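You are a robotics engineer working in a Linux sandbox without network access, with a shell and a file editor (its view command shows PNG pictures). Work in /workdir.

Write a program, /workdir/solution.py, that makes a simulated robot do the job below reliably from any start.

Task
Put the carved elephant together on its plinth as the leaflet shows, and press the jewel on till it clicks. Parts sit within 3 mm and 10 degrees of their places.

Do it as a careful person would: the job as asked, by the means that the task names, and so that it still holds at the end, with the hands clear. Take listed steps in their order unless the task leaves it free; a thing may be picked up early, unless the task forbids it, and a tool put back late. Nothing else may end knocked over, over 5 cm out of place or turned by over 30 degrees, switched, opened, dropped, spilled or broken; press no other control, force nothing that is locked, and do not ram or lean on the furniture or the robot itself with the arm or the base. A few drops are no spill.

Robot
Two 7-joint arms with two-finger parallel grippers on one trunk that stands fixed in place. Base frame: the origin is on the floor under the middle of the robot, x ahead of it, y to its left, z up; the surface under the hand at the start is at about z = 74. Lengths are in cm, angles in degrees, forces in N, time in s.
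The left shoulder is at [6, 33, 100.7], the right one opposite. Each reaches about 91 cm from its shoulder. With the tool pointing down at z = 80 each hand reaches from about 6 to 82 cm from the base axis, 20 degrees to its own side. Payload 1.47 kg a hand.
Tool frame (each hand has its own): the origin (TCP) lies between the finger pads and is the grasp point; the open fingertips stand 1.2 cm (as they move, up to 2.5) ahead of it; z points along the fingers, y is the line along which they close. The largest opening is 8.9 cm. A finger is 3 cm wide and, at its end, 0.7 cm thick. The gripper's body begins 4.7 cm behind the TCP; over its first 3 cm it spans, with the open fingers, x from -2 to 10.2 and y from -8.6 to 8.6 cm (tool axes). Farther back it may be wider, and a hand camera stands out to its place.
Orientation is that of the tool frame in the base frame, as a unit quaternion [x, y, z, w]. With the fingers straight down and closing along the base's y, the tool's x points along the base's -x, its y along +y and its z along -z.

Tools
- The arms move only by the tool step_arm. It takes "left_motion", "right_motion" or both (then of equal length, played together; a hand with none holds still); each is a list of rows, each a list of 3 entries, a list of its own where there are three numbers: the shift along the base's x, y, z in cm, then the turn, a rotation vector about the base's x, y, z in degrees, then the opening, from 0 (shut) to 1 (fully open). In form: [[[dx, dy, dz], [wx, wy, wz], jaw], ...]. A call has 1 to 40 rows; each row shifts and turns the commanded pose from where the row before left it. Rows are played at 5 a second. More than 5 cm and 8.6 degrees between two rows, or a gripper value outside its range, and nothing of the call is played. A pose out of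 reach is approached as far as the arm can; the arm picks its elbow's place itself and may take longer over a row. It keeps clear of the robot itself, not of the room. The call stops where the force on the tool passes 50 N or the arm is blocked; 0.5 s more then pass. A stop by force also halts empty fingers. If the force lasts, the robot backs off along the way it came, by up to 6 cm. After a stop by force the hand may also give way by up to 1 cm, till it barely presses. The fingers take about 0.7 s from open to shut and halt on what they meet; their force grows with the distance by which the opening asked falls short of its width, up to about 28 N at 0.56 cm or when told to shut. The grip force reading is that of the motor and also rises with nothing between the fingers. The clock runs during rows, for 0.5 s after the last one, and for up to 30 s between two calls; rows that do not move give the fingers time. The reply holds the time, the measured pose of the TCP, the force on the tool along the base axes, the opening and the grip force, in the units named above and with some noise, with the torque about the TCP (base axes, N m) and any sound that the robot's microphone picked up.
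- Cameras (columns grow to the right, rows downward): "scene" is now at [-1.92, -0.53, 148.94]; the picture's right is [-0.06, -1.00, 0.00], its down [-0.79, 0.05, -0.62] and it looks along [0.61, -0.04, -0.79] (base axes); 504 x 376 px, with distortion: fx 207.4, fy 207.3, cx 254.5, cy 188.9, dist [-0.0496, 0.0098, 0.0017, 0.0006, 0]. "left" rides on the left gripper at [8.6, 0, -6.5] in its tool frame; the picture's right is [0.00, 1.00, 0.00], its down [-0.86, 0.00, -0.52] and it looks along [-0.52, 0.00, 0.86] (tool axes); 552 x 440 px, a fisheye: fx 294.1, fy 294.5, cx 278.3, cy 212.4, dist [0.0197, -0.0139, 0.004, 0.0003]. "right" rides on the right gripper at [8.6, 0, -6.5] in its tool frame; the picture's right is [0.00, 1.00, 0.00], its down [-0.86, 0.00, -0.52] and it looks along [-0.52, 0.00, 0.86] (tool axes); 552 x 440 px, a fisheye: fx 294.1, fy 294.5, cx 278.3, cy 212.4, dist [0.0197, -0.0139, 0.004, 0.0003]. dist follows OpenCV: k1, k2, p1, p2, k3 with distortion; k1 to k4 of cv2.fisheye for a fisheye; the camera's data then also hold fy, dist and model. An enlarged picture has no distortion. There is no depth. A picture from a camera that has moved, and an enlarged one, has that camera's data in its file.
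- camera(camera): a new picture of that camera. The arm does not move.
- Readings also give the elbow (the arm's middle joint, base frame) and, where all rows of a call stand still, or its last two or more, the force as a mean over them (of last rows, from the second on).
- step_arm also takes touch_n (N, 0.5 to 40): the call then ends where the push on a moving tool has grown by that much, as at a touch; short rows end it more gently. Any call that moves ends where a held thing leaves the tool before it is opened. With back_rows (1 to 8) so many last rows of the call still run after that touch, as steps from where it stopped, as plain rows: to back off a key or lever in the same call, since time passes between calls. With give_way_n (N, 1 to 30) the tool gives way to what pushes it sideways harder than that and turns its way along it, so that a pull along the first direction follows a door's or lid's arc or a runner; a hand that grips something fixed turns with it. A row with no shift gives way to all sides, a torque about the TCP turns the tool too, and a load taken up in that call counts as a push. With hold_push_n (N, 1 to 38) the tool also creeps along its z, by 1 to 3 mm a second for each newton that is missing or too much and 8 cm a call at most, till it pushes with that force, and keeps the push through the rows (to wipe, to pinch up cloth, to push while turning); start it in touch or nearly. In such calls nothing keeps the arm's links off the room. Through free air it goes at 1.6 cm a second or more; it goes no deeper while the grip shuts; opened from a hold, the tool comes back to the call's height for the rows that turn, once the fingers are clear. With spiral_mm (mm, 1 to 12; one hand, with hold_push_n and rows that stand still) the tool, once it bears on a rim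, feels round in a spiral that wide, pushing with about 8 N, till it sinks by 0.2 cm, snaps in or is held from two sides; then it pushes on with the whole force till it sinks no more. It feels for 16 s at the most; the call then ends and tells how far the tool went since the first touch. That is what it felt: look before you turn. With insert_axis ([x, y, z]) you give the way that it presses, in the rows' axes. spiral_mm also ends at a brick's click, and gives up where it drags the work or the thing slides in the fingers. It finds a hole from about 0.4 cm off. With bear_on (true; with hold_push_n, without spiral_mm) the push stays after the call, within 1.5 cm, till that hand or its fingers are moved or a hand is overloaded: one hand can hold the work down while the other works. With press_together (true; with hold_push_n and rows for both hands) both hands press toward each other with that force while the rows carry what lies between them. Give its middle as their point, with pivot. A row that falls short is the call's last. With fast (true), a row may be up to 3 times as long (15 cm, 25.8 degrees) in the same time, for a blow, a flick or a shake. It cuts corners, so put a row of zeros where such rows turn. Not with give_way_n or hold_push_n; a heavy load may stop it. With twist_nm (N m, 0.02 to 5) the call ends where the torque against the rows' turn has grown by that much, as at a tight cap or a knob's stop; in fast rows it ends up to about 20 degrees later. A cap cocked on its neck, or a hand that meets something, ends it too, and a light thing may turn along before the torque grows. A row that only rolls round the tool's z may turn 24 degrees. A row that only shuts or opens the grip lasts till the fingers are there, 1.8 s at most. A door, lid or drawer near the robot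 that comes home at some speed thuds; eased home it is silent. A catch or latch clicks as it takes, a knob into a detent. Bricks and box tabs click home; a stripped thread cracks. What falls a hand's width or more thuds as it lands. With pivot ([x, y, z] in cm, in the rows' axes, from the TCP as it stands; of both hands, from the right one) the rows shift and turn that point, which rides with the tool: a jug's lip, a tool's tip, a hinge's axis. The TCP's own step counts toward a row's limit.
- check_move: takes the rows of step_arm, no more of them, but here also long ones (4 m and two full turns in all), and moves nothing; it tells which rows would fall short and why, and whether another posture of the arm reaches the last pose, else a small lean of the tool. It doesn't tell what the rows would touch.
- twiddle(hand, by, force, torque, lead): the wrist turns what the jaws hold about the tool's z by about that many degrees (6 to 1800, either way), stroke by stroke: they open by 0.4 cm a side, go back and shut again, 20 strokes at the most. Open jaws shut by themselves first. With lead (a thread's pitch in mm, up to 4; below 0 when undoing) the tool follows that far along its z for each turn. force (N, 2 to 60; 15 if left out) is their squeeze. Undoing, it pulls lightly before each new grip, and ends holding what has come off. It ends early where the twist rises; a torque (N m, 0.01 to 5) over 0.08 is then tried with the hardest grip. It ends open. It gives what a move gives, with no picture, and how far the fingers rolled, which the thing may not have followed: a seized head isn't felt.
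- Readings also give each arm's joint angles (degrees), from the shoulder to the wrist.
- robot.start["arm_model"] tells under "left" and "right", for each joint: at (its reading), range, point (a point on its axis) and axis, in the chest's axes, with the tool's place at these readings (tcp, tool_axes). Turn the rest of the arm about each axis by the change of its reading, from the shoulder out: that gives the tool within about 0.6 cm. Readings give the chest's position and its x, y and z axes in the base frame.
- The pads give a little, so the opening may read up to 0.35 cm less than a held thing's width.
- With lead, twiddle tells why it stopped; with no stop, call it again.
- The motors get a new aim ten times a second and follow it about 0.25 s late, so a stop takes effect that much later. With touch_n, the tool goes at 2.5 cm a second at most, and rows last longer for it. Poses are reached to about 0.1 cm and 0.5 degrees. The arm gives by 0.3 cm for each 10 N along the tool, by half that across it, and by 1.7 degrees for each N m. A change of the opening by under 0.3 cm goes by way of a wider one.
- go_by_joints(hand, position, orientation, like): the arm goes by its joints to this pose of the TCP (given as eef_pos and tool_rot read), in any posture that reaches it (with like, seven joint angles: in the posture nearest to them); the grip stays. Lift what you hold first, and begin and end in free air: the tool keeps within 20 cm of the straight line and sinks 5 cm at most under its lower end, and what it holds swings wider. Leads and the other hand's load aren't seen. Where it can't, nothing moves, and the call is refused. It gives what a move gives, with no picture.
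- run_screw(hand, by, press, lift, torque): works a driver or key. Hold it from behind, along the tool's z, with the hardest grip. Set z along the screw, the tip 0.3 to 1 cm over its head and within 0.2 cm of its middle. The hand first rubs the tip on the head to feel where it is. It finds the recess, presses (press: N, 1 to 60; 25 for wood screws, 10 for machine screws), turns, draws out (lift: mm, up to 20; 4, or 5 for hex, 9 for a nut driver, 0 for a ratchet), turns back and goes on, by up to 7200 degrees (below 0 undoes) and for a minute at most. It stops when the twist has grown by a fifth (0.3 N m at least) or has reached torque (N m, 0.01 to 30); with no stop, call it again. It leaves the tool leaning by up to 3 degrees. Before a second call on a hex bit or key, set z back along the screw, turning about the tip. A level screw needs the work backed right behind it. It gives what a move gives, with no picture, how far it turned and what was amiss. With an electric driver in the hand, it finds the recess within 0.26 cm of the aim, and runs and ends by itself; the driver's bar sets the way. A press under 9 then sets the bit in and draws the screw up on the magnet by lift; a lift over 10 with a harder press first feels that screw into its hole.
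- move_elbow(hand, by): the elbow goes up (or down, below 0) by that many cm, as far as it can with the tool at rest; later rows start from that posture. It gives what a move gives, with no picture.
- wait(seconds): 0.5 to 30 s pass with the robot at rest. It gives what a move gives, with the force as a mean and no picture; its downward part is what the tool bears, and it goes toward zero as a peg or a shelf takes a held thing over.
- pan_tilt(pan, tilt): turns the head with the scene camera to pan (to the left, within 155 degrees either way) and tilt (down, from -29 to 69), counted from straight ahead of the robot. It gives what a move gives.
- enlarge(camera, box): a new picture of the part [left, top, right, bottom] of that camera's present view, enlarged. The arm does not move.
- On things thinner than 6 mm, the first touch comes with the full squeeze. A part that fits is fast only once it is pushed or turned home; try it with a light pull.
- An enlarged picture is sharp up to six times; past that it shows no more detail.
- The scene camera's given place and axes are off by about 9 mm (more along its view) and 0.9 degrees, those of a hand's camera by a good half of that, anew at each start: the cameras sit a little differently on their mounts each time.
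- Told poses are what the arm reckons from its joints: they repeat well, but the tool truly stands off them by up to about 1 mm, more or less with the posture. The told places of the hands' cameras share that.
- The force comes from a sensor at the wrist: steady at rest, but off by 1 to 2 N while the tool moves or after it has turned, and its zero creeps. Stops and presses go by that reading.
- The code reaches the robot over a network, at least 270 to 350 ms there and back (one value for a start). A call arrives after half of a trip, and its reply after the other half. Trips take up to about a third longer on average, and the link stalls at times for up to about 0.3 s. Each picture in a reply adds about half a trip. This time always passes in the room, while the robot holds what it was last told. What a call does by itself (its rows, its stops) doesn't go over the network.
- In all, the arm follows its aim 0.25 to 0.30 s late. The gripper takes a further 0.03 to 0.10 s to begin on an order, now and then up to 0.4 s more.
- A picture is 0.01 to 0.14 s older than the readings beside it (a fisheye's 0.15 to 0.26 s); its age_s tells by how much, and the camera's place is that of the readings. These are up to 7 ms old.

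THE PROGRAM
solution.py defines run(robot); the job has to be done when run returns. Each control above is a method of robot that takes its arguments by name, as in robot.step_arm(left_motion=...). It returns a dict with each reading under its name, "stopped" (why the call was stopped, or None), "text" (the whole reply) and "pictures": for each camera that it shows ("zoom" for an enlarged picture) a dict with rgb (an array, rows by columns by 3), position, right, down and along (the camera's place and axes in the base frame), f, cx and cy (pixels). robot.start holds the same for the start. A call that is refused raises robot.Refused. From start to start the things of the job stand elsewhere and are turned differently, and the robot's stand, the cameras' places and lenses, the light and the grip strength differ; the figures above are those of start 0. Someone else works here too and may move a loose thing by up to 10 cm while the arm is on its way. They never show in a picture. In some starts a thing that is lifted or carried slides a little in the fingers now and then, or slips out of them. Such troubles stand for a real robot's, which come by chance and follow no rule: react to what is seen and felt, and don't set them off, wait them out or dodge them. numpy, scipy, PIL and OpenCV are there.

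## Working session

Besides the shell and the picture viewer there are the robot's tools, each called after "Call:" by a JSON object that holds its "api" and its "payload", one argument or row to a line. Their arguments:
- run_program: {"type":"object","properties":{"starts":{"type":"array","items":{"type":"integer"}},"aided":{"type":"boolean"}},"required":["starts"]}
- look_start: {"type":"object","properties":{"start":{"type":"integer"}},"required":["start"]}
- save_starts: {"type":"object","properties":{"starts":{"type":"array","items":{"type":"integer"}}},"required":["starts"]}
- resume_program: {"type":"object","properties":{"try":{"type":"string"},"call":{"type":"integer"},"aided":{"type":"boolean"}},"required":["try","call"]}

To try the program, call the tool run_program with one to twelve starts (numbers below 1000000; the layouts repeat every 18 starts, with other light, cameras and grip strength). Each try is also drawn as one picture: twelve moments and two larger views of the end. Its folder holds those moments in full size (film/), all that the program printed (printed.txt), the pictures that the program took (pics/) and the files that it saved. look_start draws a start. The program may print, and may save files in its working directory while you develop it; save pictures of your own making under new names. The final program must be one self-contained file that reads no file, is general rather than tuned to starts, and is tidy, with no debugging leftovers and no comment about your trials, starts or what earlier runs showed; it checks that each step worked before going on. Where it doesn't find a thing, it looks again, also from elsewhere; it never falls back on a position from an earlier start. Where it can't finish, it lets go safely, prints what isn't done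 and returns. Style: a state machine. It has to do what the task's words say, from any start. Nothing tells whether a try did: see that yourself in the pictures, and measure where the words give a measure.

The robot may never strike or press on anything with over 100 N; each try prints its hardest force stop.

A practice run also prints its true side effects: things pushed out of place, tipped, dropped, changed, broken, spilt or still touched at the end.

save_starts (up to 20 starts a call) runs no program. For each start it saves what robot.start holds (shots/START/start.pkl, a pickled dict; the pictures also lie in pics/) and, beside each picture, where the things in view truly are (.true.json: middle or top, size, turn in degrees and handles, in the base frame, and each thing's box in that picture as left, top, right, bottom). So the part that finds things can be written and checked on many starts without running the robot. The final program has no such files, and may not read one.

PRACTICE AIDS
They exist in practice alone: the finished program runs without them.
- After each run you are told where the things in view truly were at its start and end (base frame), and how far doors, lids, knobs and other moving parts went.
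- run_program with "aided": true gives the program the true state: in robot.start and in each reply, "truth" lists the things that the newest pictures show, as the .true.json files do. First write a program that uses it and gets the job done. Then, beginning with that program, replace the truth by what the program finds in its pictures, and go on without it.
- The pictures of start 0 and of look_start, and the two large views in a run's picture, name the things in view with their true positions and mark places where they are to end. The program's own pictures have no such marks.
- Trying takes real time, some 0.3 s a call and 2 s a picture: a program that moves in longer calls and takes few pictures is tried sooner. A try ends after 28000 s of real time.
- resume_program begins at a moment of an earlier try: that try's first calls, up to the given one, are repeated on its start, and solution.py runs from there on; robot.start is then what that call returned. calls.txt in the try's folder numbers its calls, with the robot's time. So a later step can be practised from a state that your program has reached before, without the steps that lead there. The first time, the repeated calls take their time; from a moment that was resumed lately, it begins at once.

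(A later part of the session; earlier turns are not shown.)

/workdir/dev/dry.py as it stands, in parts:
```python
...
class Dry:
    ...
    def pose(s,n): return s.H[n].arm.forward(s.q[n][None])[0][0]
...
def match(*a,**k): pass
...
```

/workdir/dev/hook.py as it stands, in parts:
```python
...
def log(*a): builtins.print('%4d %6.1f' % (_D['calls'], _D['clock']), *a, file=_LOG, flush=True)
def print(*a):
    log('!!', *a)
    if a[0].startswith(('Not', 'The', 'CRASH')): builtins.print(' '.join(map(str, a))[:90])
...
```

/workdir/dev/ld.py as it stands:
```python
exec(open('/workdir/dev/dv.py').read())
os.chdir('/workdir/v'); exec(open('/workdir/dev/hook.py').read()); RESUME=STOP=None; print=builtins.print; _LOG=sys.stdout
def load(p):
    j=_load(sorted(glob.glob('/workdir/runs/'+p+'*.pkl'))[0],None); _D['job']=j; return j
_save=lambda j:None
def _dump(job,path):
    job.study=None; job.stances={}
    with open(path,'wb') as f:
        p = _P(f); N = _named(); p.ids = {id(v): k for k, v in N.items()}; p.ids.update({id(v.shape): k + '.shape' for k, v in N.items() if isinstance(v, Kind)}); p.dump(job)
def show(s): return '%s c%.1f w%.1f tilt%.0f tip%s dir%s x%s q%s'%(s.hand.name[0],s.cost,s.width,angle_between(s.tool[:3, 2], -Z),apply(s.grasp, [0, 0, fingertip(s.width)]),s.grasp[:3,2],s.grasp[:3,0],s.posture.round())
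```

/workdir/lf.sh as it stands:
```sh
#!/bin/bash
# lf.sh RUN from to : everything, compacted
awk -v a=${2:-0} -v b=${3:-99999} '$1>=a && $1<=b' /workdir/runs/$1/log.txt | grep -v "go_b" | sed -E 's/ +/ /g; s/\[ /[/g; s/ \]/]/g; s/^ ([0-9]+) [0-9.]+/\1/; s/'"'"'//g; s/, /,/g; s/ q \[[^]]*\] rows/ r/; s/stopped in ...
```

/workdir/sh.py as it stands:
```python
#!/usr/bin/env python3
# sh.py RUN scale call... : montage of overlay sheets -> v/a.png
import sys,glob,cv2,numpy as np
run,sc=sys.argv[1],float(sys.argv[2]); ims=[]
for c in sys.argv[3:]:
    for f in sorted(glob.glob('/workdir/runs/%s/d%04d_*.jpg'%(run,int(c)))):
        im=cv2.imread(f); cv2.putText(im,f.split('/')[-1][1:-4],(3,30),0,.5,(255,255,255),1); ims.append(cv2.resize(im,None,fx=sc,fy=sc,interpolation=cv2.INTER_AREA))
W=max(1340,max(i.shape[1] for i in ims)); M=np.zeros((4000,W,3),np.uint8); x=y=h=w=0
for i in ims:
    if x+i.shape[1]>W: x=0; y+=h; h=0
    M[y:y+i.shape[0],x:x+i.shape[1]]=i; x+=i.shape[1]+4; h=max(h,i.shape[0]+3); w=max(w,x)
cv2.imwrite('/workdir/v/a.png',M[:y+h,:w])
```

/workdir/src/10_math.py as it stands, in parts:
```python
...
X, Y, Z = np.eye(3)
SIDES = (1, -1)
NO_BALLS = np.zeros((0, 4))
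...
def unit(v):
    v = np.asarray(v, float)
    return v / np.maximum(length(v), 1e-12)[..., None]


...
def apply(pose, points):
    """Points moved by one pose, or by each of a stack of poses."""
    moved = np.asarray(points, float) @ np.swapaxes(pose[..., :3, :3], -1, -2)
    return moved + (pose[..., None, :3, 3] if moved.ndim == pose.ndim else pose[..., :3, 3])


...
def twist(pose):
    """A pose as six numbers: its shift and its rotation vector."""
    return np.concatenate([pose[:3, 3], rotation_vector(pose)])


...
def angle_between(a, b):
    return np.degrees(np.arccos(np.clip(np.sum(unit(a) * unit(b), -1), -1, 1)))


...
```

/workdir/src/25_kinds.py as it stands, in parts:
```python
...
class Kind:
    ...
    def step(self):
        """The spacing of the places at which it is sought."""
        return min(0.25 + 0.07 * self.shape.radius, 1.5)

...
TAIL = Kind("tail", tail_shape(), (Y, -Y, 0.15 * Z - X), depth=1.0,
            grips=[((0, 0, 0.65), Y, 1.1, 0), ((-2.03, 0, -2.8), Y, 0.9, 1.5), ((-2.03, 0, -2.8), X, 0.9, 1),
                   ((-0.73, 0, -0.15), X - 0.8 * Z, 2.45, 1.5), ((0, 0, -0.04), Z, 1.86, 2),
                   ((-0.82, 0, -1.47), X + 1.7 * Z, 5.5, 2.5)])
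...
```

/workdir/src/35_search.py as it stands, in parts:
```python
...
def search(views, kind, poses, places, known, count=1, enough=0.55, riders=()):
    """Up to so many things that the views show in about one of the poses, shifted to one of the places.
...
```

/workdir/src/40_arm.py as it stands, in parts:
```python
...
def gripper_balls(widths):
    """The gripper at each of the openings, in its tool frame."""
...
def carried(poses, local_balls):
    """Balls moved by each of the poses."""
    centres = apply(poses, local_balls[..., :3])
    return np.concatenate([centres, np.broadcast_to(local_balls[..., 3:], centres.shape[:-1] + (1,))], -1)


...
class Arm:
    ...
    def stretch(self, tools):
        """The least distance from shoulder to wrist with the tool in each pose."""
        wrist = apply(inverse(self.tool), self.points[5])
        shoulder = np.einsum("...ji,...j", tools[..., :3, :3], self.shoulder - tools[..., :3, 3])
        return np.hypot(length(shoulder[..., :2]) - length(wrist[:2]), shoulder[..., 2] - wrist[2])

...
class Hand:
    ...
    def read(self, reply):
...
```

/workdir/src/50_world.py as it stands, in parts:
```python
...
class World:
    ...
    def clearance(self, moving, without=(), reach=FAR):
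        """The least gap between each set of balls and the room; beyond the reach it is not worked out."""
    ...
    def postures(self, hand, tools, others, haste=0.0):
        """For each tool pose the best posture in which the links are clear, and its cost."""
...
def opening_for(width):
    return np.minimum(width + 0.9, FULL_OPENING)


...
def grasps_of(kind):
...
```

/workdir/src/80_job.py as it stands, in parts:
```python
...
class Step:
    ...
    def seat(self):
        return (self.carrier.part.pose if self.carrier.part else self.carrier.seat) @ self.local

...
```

```bash
cd /workdir; export OMP_NUM_THREADS=1 OPENBLAS_NUM_THREADS=1; cat > v/t.py <<'E'
exec(open('/workdir/dev/ld.py').read())
j=load('020_start10/s0603'[:-3]+'57'); w=j.world; seat=j.step.seat; ax=seat[:3,2]
up=unit(Z-(Z@ax)*ax); out=np.cross(ax,up); out*=np.sign(out@(seat[:3,3]-j.step.carrier.part.centre))
print(j.step.name,twist(seat)[:3],ax,out)
for zc in (1.3,2.0):
  print('lowest point at z',zc,' cols roll -30..120 (outward +); gap*10, then hand costs')
  for pitch in (-30,-15,0,15,30,45,60,75):
    row=[]
    for roll in range(-30,121,15):
        r=np.cos(np.radians(roll))*up+np.sin(np.radians(roll))*out; p=np.radians(pitch); d=-(r*np.cos(p)+ax*np.sin(p)); best=(-9,'')
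        for f in SIDES:
            y=f*np.cross(r,ax); T=np.eye(4); T[:3,:3]=np.array([np.cross(y,d),y,d]).T
            B=carried(T,gripper_balls([1.75])[0]); h=B[:,:3]@r-B[:,3]; lo=B[h<h.min()+.02,:3].mean(0)
            T[:3,3]=seat[:3,3]+ax*(zc+(0.6 if pitch==0 else 0)-lo@ax)+r*(-.43-h.min())
            g=w.clearance(carried(T,gripper_balls([1.75])),[j.part],1)[0]; s=''
            for hd in j.rig.hands:
                c=w.postures(hd,T[None],NO_BALLS)[1][0]; s+=hd.name[0] if c<9 and g>0 else ''
            best=max(best,(round(min(g,.9),1),s),key=lambda b:(b[1]!='',b[0]))
        row.append(('%d%s'%(best[0]*10,best[1]) if best[0]>0 else '.').ljust(4))
    print('%4d'%pitch,*row)
E
python3 v/t.py;  ./lf.sh 020_start14 517 590 | grep -E "fit|stance|TOUCH|!!"
```

```text
right tusk [68.76  9.27 83.69] [0.38 0.91 0.14] [ 0.92 -0.38  0.  ]
lowest point at z 1.3  cols roll -30..120 (outward +); gap*10, then hand costs
 -30 .    .    .    .    .    .    .    .    .    .    .   
 -15 .    .    .    1    2    4    .    .    .    .    .   
   0 .    .    .    .    .    2    .    .    .    .    .   
  15 .    .    .    .    .    .    .    .    .    .    .   
  30 .    .    .    .    .    .    .    .    .    .    .   
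  45 .    .    .    .    .    .    .    .    .    .    .   
  60 .    .    .    1    .    1    .    .    .    .    .   
  75 .    .    .    .    .    .    .    .    .    .    .   
lowest point at z 2.0  cols roll -30..120 (outward +); gap*10, then hand costs
 -30 .    .    1lr  2r   .    .    .    .    .    .    .   
 -15 .    .    .    4    6    9    .    .    .    .    .   
   0 .    .    .    3    5    7    .    .    .    .    .   
  15 .    .    .    .    .    .    .    .    .    .    .   
  30 .    .    .    .    .    .    .    .    .    .    .   
  45 .    .    .    1    2    .    .    .    .    .    .   
  60 .    .    2l   5    7    .    .    .    .    .    .   
  75 .    .    .    .    .    .    .    .    .    .    .   
517 fit tusk [s,l,r,r] moved [.01 -.04 -.02 -.9 .87 .05] d.119 sup [.57 .97] true-est [.02 .28 .12]
519 step r [50.14 -2.57 76.96] w 1.68 r 15 {touch_n: 3.5} TOUCH; the commanded pose now lies on the rows line,as far along as 
524 fit tusk [r,s] moved [-.05 -.05 -.01 -.51 .54 -.27] d.051 sup [.53 .81] true-est [-.11 .2 .12]
530 fit tusk [s,r,l] moved [-.34 -.06 .13 .61 3.97 -1.06] d.083 sup [.56 .98] true-est [.03 .35 -.11]
530 fit tusk [s,r,l] moved [.02 -.02 .16 2.17 .98 -1.63] d.081 sup [.55 .78] true-est [.1 .51 -.07]
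530 stance right cost .7 tilt 34 tip [-.22 .16 3.02] dir [.94 .06 .34]
538 fit tusk [s,r] moved [-0. .01 .02 .08 .13 .07] d.085 sup [.54 .78] ref [.87 .97] err [4.98 2.52 .29] true-est [-.3 -.52 -.15]
548 fit tusk [s,r,l,l] moved [-0. .03 -.1 -1.61 .08 1.26] d.046 sup [.57 .99] ref [.87 .96] err [.11 2.02 1.32] true-est [-.24 -.47 -.23]
548 fit tusk [s,r,l,l] moved [-0. 0. -.08 .3 -.32 .01] d.046 sup [.56 .98] ref [.87 .95] err [.11 1.93 .99] true-est [-.21 -.4 -.23]
553 fit tusk [s,l,r] moved [.01 .01 -.01 .06 -.1 .03] d.071 sup [.64 .8] ref [.88 .89] err [.17 .33 1.04] true-est [-.2 -.39 -.17]
553 !! right tusk: the part is not seen in its seat
565 fit tusk [r,s] moved [-.03 -.02 -0. -.32 .4 -.06] d.045 sup [.61 .97] true-est [-.21 -.36 -.18]
570 fit tusk [s,r,l] moved [.04 -.02 .14 -.65 .19 .2] d.076 sup [.61 .94] true-est [-.33 -.52 -.18]
570 fit tusk [s,r,l] moved [-0. -0. .02 -.08 .05 .18] d.076 sup [.61 .94] true-est [-.34 -.54 -.18]
570 stance right cost .7 tilt 33 tip [-.24 .04 3.03] dir [.94 .02 .35]
575 fit tusk [s,r] moved [-.02 0. .01 .01 .19 .03] d.085 sup [.61 .95] ref [.88 .95] err [5.17 2.2 3.26] true-est [-.26 -.55 -.15]
584 fit tusk [s,r,l] moved [-.03 .01 -.15 .54 -.29 .06] d.061 sup [.57 .96] ref [.87 .95] err [.07 1.86 .06] true-est [-.26 -.45 -.2]
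584 fit tusk [s,r,l] moved [0. 0. .08 .06 .04 .13] d.061 sup [.57 .95] ref [.86 .95] err [.07 1.94 .13] true-est [-.3 -.52 -.21]
588 fit tusk [r] moved [.02 .01 .02 .04 -.25 .08] d.104 sup [.53 .81] ref [.67 .31] err [.48 -.02 3.16] true-est [-.29 -.51 -.11]
588 !! right tusk: the part is not seen in its seat
```

```bash
cd /workdir; python3 dev/picks.py 020 tail; for a in "19 712 717" "6 590 595" "12 324 329" "14 499 501" "15 375 377"; do set -- $a; echo == $1; awk -v a=$2 -v b=$3 '$1>=a && $1<=b' runs/020_start$1/log.txt | grep -E "go_b|step" | sed -E 's/ +/ /g; s/ q \[[^]]*\]//; s/ F \[[^]]*\]//' | cut -c1-200; done
```

```text
19 
 683 P r c8.8 t45 [-2.03 -.51 -3.85] [0 .71 -.71] te[.01 -.06 -.13] T w0.79 SET 
 708 P l c4.6 t4 [-2.03 .25 -2.8] [0 1. 0] te[.08 -.09 -.16] w0.92 
 714 H r c3.4 t15 [-.68 0 .44] [-.26 0 -.97] te[.11 -.06 -.16] !717 tail slipped out of the fi
6 
 587 P r c5.0 t4 [.6 .38 -.04] [0 1. 0] te[-.06 .05 -.01] w2.01 
 593 H l c3.8 t15 [-2.94 0 -3.66] [.26 0 -.97] te[.01 .05 -.08] !595 tail slipped out of the fi 
 610 P l c5.3 t4 [.6 .38 -.04] [0 1. 0] te[.11 -.02 .04] w2.01 
 616 H r c3.7 t15 [-2.94 0 -3.66] [.26 0 -.97] te[.02 .02 .03] w0.81 REL
7 
 626 P r c11.8 t15 [-2.03 -.04 -3.93] [0 .97 -.26] te[.17 -.22 .14] T T w0.0 !631 fingers did not get hold o 
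 653 P r c4.9 t4 [-2.03 .25 -2.8] [0 1. 0] te[.1 -.18 .1] w0.88 
 659 H l c4.4 t15 [-.68 0 .44] [-.26 0 -.97] te[.01 -.13 .19] w1.12 SET SET
== 19
 712 1384.7 step l [41.71 0.56 83.58] w 0.92 rows 10 
 715 1387.6 step r [ 41.17 -25.06 115.8 ] w 1.95 rows 1 
 716 1389.9 go_b l [59.11 10.41 95.07] w 0.92 dq 0 
 717 1392.2 go_b l [51.88 15.29 85.33] w 0.0 dq 56 stopped (left hand): the held thing left the tool; the commanded pose is now the measured one heard: thud
== 6
 590 1085.3 step r [ 62.39 -12.38 76.66] w 2.01 rows 2 
 591 1088.2 step r [ 62.38 -12.37 83.57] w 2.01 rows 10 
 594 1090.8 step l [ 41.21 25.05 115.91] w 1.77 rows 1 
 595 1094.8 go_b r [49. 11.54 96.07] w 0.0 dq 54 stopped (right hand): the held thing left the tool; the commanded pose is now the measured one heard: thud
== 12
 326 593.5 step r [ 58.1 -21.18 81.71] w 5.45 rows 2 
 327 597.4 step r [ 58.26 -21.18 77.29] w 5.45 rows 15 {'touch_n': 3.5} 
 328 599.6 step r [ 58.26 -21.18 77.31] w 4.35 rows 2 
 329 603.4 step r [ 58.24 -21.15 84.25] w 0.0 rows 10 stopped in row 10 (right hand): the held thing left the tool; the commanded pose is now the measured one
== 14
 499 999.9 step r [49.76 -1.09 76.88] w 1.72 rows 15 {'touch_n': 3.5} 
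 500 1006.8 step r [49.66 -1.07 76.86] w 0.84 rows 2 
 501 1009.7 step r [49.74 -1.08 83.7 ] w 0.0 rows 10 
== 15
 376 690.7 go_b r [ 76.75 -44.25 82.24] w 5.28 dq 0 
 377 693.3 go_b r [ 54.46 -12.84 83.46] w 0.0 dq 12 stopped (right hand): the held thing left the tool; the commanded pose is now the measured one
```

```bash
cd /workdir; ./lf.sh 020_start6 611 690 | grep -E "fit|!!|r 2 $" | cut -c1-170; echo; ./lf.sh 020_start7 654 677 | grep -E "fit|!!|r 2 $"; ./sh.py 020_start19 1 708 714; cp v/a.png v/b.png; ./sh.py 020_start6 1 593 623; python3 - <<'E'
import cv2,numpy as np
a,b=cv2.imread('/workdir/v/b.png'),cv2.imread('/workdir/v/a.png'); w=max(a.shape[1],b.shape[1])
cv2.imwrite('/workdir/v/a.png',np.vstack([np.pad(i,((0,0),(0,w-i.shape[1]),(0,0))) for i in (a,b)]))
E
```

```text
611 step l [57.75 1.96 80.93] w 2.76 r 2 
613 step l [57.7 1.67 76.59] w 2.01 r 2 
616 fit tail [l,s] moved [-.05 -.01 -.03 -.12 -.1 -.06] d.049 sup [.8 1.] true-est [.02 .02 .03]
623 fit tail [l,r] moved [.06 -0. -.04 -.45 .59 -.92] d.069 sup [.89 .97] true-est [-.03 -.08 .1]
624 step r [42.26 -21. 98.07] w 1.8 r 2 
626 step r [43.29 -19.63 93.93] w .81 r 2 
630 fit tail [r,s] moved [-.05 0. .05 -.12 -.73 .07] d.046 sup [.82 1.] true-est [.06 -.02 .05]
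636 fit tail [s,l,r] moved [-.07 -.03 .01 .21 -.5 -0.] d.061 sup [.81 .97] ref [.79 .66] err [.04 6.96 .71] true-est [0. .01 -.02]
644 fit tail [s,l,r,l] moved [-.04 .03 0. .1 .47 1.83] d.050 sup [.89 1.] ref [.82 .61] err [.04 1.91 2.05] true-est [-.07 .04 .02]
649 fit tail [s,l,r] moved [-.01 -0. -0. .09 -.03 .04] d.059 sup [.92 .84] ref [.77 .21] err [.03 .04 .31] true-est [-.02 .04 0.]
658 fit tail [r,s,r] moved [.02 -.04 -.01 .09 -1.65 -.55] d.069 sup [.95 1.] ref [.75 .42] err [.02 .03 1.76] true-est [-.07 .04 .03]
668 fit cup [s,r] moved [-.06 .03 -0. .01 0. -.04] d.101 sup [.93 1.] true-est [0. .02 .01]
672 fit cup [s,r,r] moved [.02 -.03 .01 0. -.02 .02] d.066 sup [.92 1.] true-est [-.03 .01 0.]
673 step r [34.56 -13.88 81.51] w 4.99 r 2 
675 step r [34.49 -13.89 76.97] w .0 r 2 
676 !! cup: the fingers did not get hold of the cup
688 fit cup [s,l,r] moved [-.09 -.06 -0. -.03 .02 -.59] d.082 sup [.92 1.] true-est [.05 .07 .02]

654 step r [72.8 -39.2 80.87] w 1.8 r 2 
656 step r [72.82 -38.91 76.43] w .88 r 2 
659 fit tail [r,s] moved [-.06 -.04 .04 .29 -.77 .08] d.046 sup [.68 .93] true-est [.01 -.13 .19]
668 fit tail [s,l,r] moved [-.12 -.15 .05 -.22 -2.17 -5.52] d.127 sup [.88 .99] true-est [.15 .01 .27]
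669 step l [35.51 17.86 103.81] w 2.0 r 2 
671 step l [37.87 18.2 100.05] w 1.12 r 2 
674 fit tail [l] moved [-0. .04 -0. .3 .07 -.28] d.058 sup [.46 .81] true-est [.08 .01 .26]
676 fit tail [l,r] moved [-.06 .04 .09 -2.22 -1.44 -.06] d.076 sup [.85 .87] true-est [.14 .05 .22]
676 !! tail: there is no place to set the part down
```

View /workdir/v/a.png

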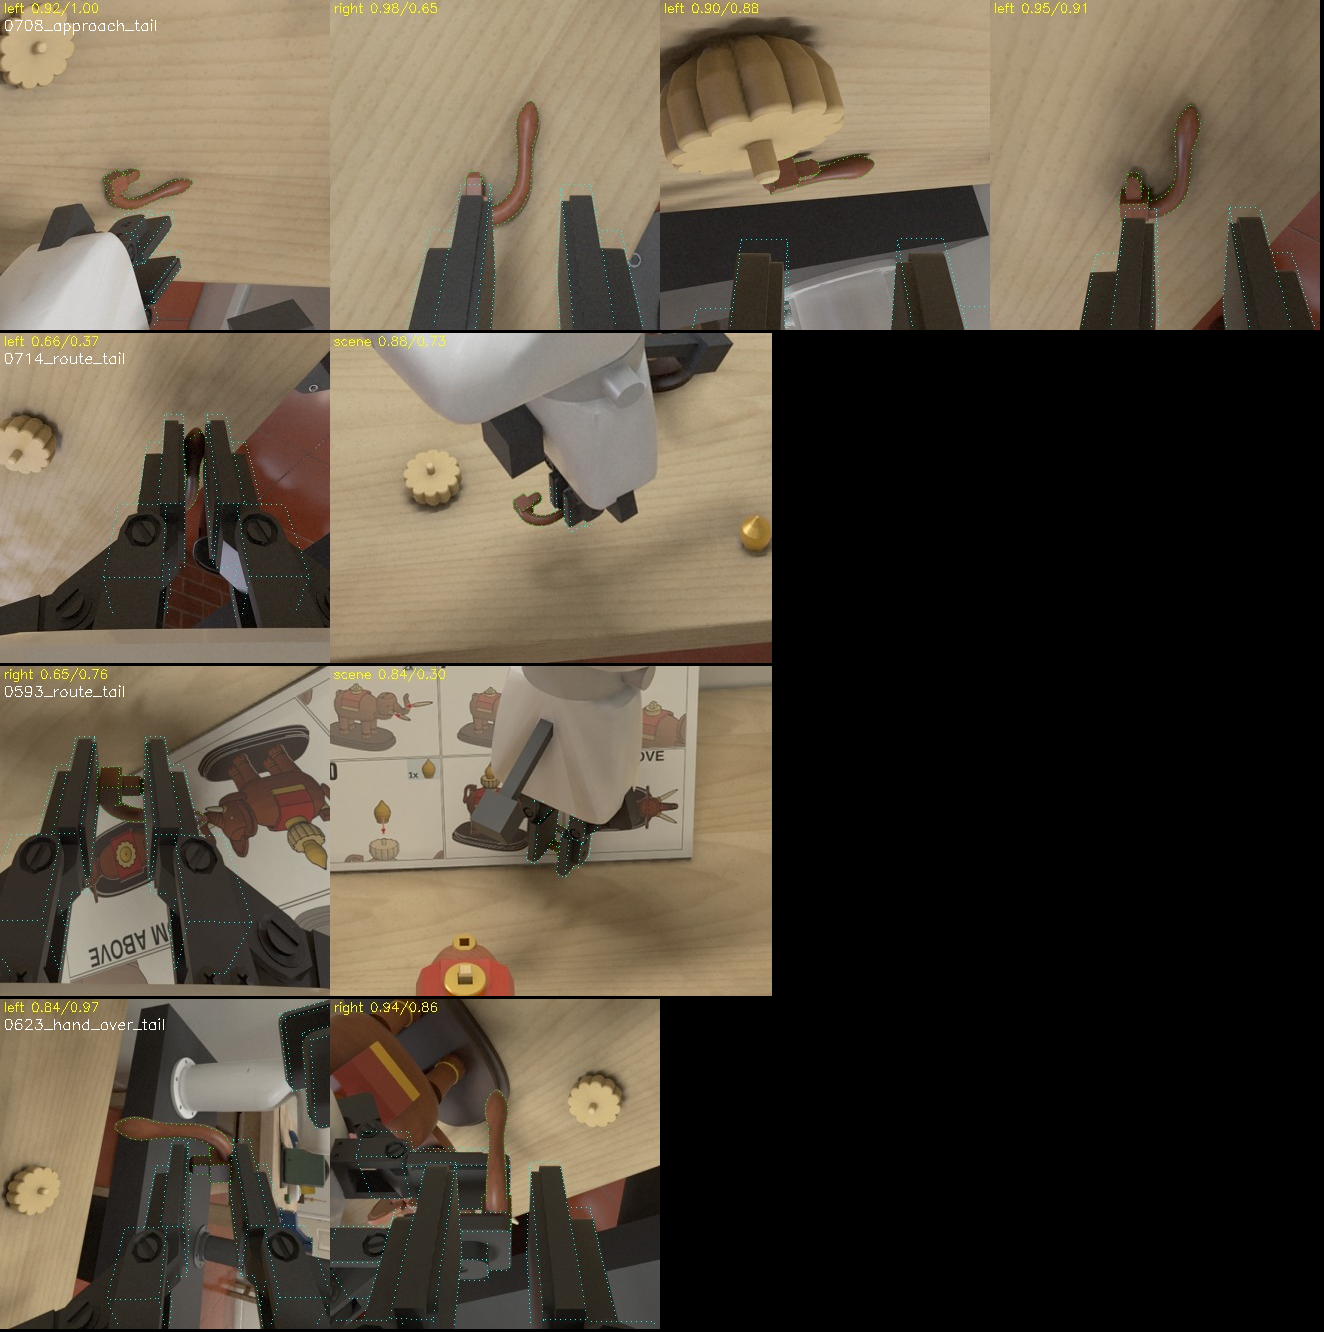

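```bash
cd /workdir; cat > dev/slides.py <<'E'
import sys,glob,re,numpy as np
for d in sorted(sum([glob.glob(f'/workdir/runs/{r}_start*') for r in sys.argv[1:]],[])):
    out=[]; n=0
    for l in open(d+'/log.txt'):
        m=re.match(r'\s*(\d+)\s+[\d.]+ ([A-Z_]{4,}) (.*?) \(real',l)
        if m: state,step=m[2],m[3]; n+=state=='PICK'
        m=re.search(r'fit (\w+) .* moved \[(.*?)\]',l)
        if m and state in('ROUTE','CARRY','ALIGN','HAND_OVER'):
            v=np.array(m[2].split(),float); a,b=np.linalg.norm(v[:3]),np.linalg.norm(v[3:5] if m[1] in('leg','tusk','jewel') else v[3:])
            if a>.22 or b>3.5: out.append('%s %s %s %.2f/%.0f'%(l.split()[0],state[:2],m[1],a,b))
    print(d.split('/')[-1],n,'; '.join(out))
E
python3 dev/slides.py 019 020
```

```text
019_start0 7 
019_start1 11 
019_start2 10 422 RO tusk 0.24/3
019_start3 10 
019_start4 9 
019_start5 9 
020_start10 15 586 RO tusk 0.24/1; 618 RO tusk 0.14/5
020_start11 0 
020_start12 7 
020_start14 13 112 CA leg 0.22/2; 530 RO tusk 0.37/4
020_start15 9 409 RO tusk 1.08/12; 428 RO tusk 0.59/11; 442 RO tusk 0.37/5; 456 RO tusk 0.32/3; 470 RO tusk 0.30/2
020_start16 0 
020_start18 11 
020_start19 17 438 RO tusk 0.40/4; 471 RO tusk 0.23/2
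020_start22 16 699 AL ear 0.46/2
020_start6 18 239 RO body 0.55/5; 735 RO cup 0.06/8
020_start7 15 458 RO tusk 0.28/5; 668 HA tail 0.20/6
020_start9 13 205 CA leg 0.33/1; 460 RO tusk 0.40/4; 493 RO tusk 0.24/1
```

```bash
cd /workdir; ./lf.sh 020_start22 222 235 | grep -E "fit|!!"; ./lf.sh 020_start22 720 745 | grep -E "fit|!!"; ./lf.sh 020_start9 625 650 | grep -E "fit|!!";  cat > sh2.py <<'E'
#!/usr/bin/env python3
# sh2.py scale RUN:call,call ... -> v/a.png
import sys,os,cv2,numpy as np
I=[]
for a in sys.argv[2:]:
    r,c=a.split(':'); os.system('/workdir/sh.py %s %s %s'%(r,sys.argv[1],c.replace(',',' '))); I.append(cv2.imread('/workdir/v/a.png')); os.remove('/workdir/v/a.png')
w=max(i.shape[1] for i in I); cv2.imwrite('/workdir/v/a.png',np.vstack([np.pad(i,((0,0),(0,w-i.shape[1]),(0,0))) for i in I]))
E
chmod +x sh2.py; ./sh2.py 1 020_start22:234 020_start9:634
```

```text
234 fit tail [s,r,r] moved [-.54 -.14 .02 4.95 -2.23 9.08] d.083 sup [.92 .95] true-est [.1 .02 0.]
234 !! tail: neither hand can get at the part
728 fit tail [s,r,r] moved [-.05 -.03 .05 .6 -.63 .11] d.087 sup [.91 .97] true-est [.07 .06 .02]
728 !! tail: neither hand can get at the part
744 fit tail [s,r,r] moved [-.01 0. -.03 -.03 -.06 -.02] d.085 sup [.9 .97] true-est [.06 .03 .03]
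744 !! tail: neither hand can get at the part
634 fit tail [s,r,r] moved [-.02 -.24 -.01 5.78 -4.59 -.07] d.099 sup [.94 1.] true-est [.15 -.01 -.03]
634 !! tail: neither hand can get at the part
647 fit tail [s,r,r] moved [.12 -.1 .02 1.97 -1.78 .4] d.099 sup [.94 1.] true-est [.13 -.01 -.02]
647 !! tail: neither hand can get at the part
```

View /workdir/v/a.png

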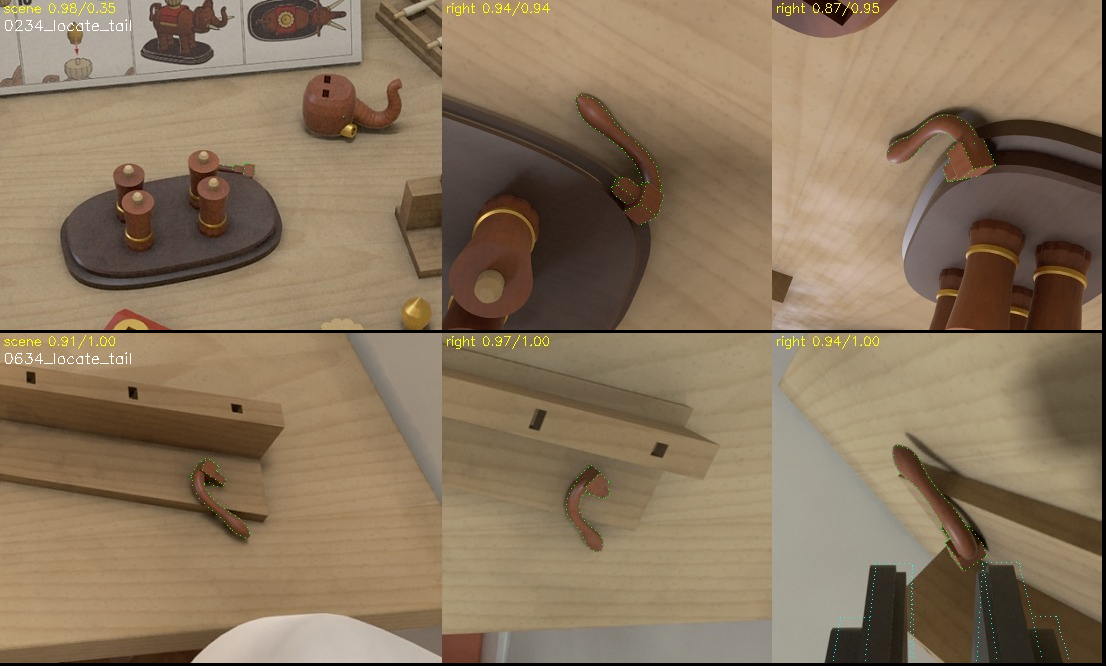

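```bash
cd /workdir; export OMP_NUM_THREADS=1 OPENBLAS_NUM_THREADS=1; grep -A6 "^def ear_holder_shape" src/20_models.py; cat > v/t.py <<'E'
exec(open('/workdir/dev/ld.py').read())
for p in ('020_start9/s0634_PLAN','020_start22/s0234_PLAN','020_start7/s062?_PLAN','020_start19/s067?_PLAN'):
    j=load(p); w=j.world; P=j.part.pose; G=grasps_of(TAIL); h=j.rig.hands[1]
    print(p,P[:3,3],'up in part',P[2,:3],'tuft',apply(P,[-2.03,0,-2.8]),'lowest',apply(P,TAIL.shape.points)[:,2].min()-w.table.pose[2,3])
    T=P@G.tools; rows=np.flatnonzero(T[:,2,2]<0)
    B=carried(T[rows],gripper_balls(opening_for(G.widths[rows]))); g=w.clearance(B,[j.part],1); st=h.arm.stretch(T[rows])
    for k in range(len(TAIL.grips)):
        m=(G.grips[rows]==k)&(st<64.3)
        if m.any():
            i=np.flatnonzero(m)[g[m].argmax()]; who=[t.kind.name for t in w.things if t is not j.part and w.clearance(B[i,None],[j.part,t],1)[0]>g[i]+1e-4]
            print('  grip',k,m.sum(),'best gap %.2f'%g[i],who,'n ok',(g[m]>.15).sum(),'posture',w.postures(h,T[rows[i],None],NO_BALLS)[1], 'tilt %.0f'%angle_between(T[rows[i],:3,2],-Z))
E
python3 v/t.py
```

```text
def ear_holder_shape():
    return Shape(
        ("oak", post((0, 9.50, 3.50), (1, 9.50, 3.50))),
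        ("oak", post((1, 9.50, 0.90), (HOLDER_TOP, 9.50, 0.90)) - 1.60 * Y),
        ("hole", square_hole(0, 0.33, 0.33) + (-6.60, -1.60, HOLDER_TOP)))


020_start9/s0634_PLAN [ 35.53 -43.56  75.55] up in part [-0.01 -0.97  0.23] tuft [ 32.18 -44.14  74.93] lowest 0.5643174819640961
  grip 0 720 best gap -2.91 [] n ok 0 posture [0.4] tilt 77
  grip 1 694 best gap -3.61 [] n ok 0 posture [0.63] tilt 77
  grip 2 354 best gap -0.20 ['ear holder'] n ok 0 posture [0.73] tilt 32
  grip 3 720 best gap 0.07 ['ear holder'] n ok 0 posture [0.21] tilt 9
  grip 4 270 best gap -0.26 ['ear holder'] n ok 0 posture [2.1] tilt 46
  grip 5 720 best gap 0.06 ['ear holder'] n ok 0 posture [2.43] tilt 14
020_start22/s0234_PLAN [ 67.9  -12.39  75.69] up in part [ 0.77 -0.62 -0.12] tuft [69.72 -9.72 74.46] lowest -0.08011084898295451
  grip 0 542 best gap -0.92 ['plinth'] n ok 0 posture [1.6] tilt 44
  grip 1 514 best gap -1.42 [] n ok 0 posture [inf] tilt 63
  grip 3 360 best gap -0.55 [] n ok 0 posture [0.53] tilt 54
  grip 4 294 best gap 0.10 ['plinth'] n ok 0 posture [0.41] tilt 9
  grip 5 360 best gap 0.10 [] n ok 0 posture [0.73] tilt 20
020_start7/s062?_PLAN [ 71.68 -35.5   74.43] up in part [ 0.07 -1.    0.01] tuft [ 72.47 -38.86  74.26] lowest -0.030076140118850958
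  grip 0 200 best gap -5.51 [] n ok 0 posture [inf] tilt 88
  grip 1 184 best gap -5.61 [] n ok 0 posture [inf] tilt 88
  grip 2 140 best gap 0.18 [] n ok 4 posture [0.36] tilt 30
  grip 3 540 best gap 0.34 [] n ok 20 posture [0.17] tilt 24
  grip 4 110 best gap 0.45 [] n ok 20 posture [0.32] tilt 34
  grip 5 396 best gap 0.38 [] n ok 38 posture [0.29] tilt 19
020_start19/s067?_PLAN [ 85.39 -37.25  74.71] up in part [ 0.06 -1.    0.01] tuft [ 85.93 -40.67  74.55] lowest 0.05617898662751486
  grip 0 60 best gap -5.64 [] n ok 0 posture [inf] tilt 90
  grip 1 60 best gap -5.72 [] n ok 0 posture [inf] tilt 90
  grip 2 58 best gap 0.30 [] n ok 6 posture [1.09] tilt 30
  grip 4 30 best gap 0.55 [] n ok 10 posture [inf] tilt 34
  grip 5 240 best gap 0.49 [] n ok 7 posture [inf] tilt 34
```

```bash
cd /workdir; ./lf.sh 020_start12 329 560 | grep -E "fit|!!|stock" | uniq -c -f1 | cut -c5-170 | head -20; ls runs/020_start12/d03[3-5]*; ./sh2.py .62 020_start12:338
```

```text
  1 329 !! head: the head slipped out of the fingers
  2 338 stock MISSING [head,tail]
  1 344 stock tail .60 [50. -17.] MISSING [head]
 12 348 stock MISSING [head]
  1 388 !! head: the part is not in sight
  2 396 stock MISSING [head,tail]
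  1 402 stock tail .61 [50. -17.] MISSING [head]
 12 406 stock MISSING [head]
  1 446 !! head: the part is not in sight
  2 454 stock MISSING [head,tail]
  1 460 stock tail .63 [51. -17.] MISSING [head]
 12 464 stock MISSING [head]
  1 504 !! head: the part is not in sight
  2 512 stock MISSING [head,tail]
  1 518 stock tail .63 [51. -17.] MISSING [head]
  1 522 stock MISSING [head]
  1 526 stock head .82 [72. -17.] MISSING []
  1 531 fit head [r] moved [-.17 1.12 .14 11.58 1.49 -7.13] d.196 sup [.12 .62] true-est [-22.74 4.15 1.09]
  1 531 !! head: the part is not where it was
  2 539 stock MISSING [head,tail]
runs/020_start12/d0338_stock.jpg
runs/020_start12/d0341_stock.jpg
runs/020_start12/d0344_stock.jpg
runs/020_start12/d0348_stock.jpg
runs/020_start12/d0352_stock.jpg
runs/020_start12/d0356_stock.jpg
runs/020_start12/d0359_stock.jpg
```

```bash
cd /workdir; ./sh2.py .66 020_start12:338,341,344,526
```

```text
(no output)
```

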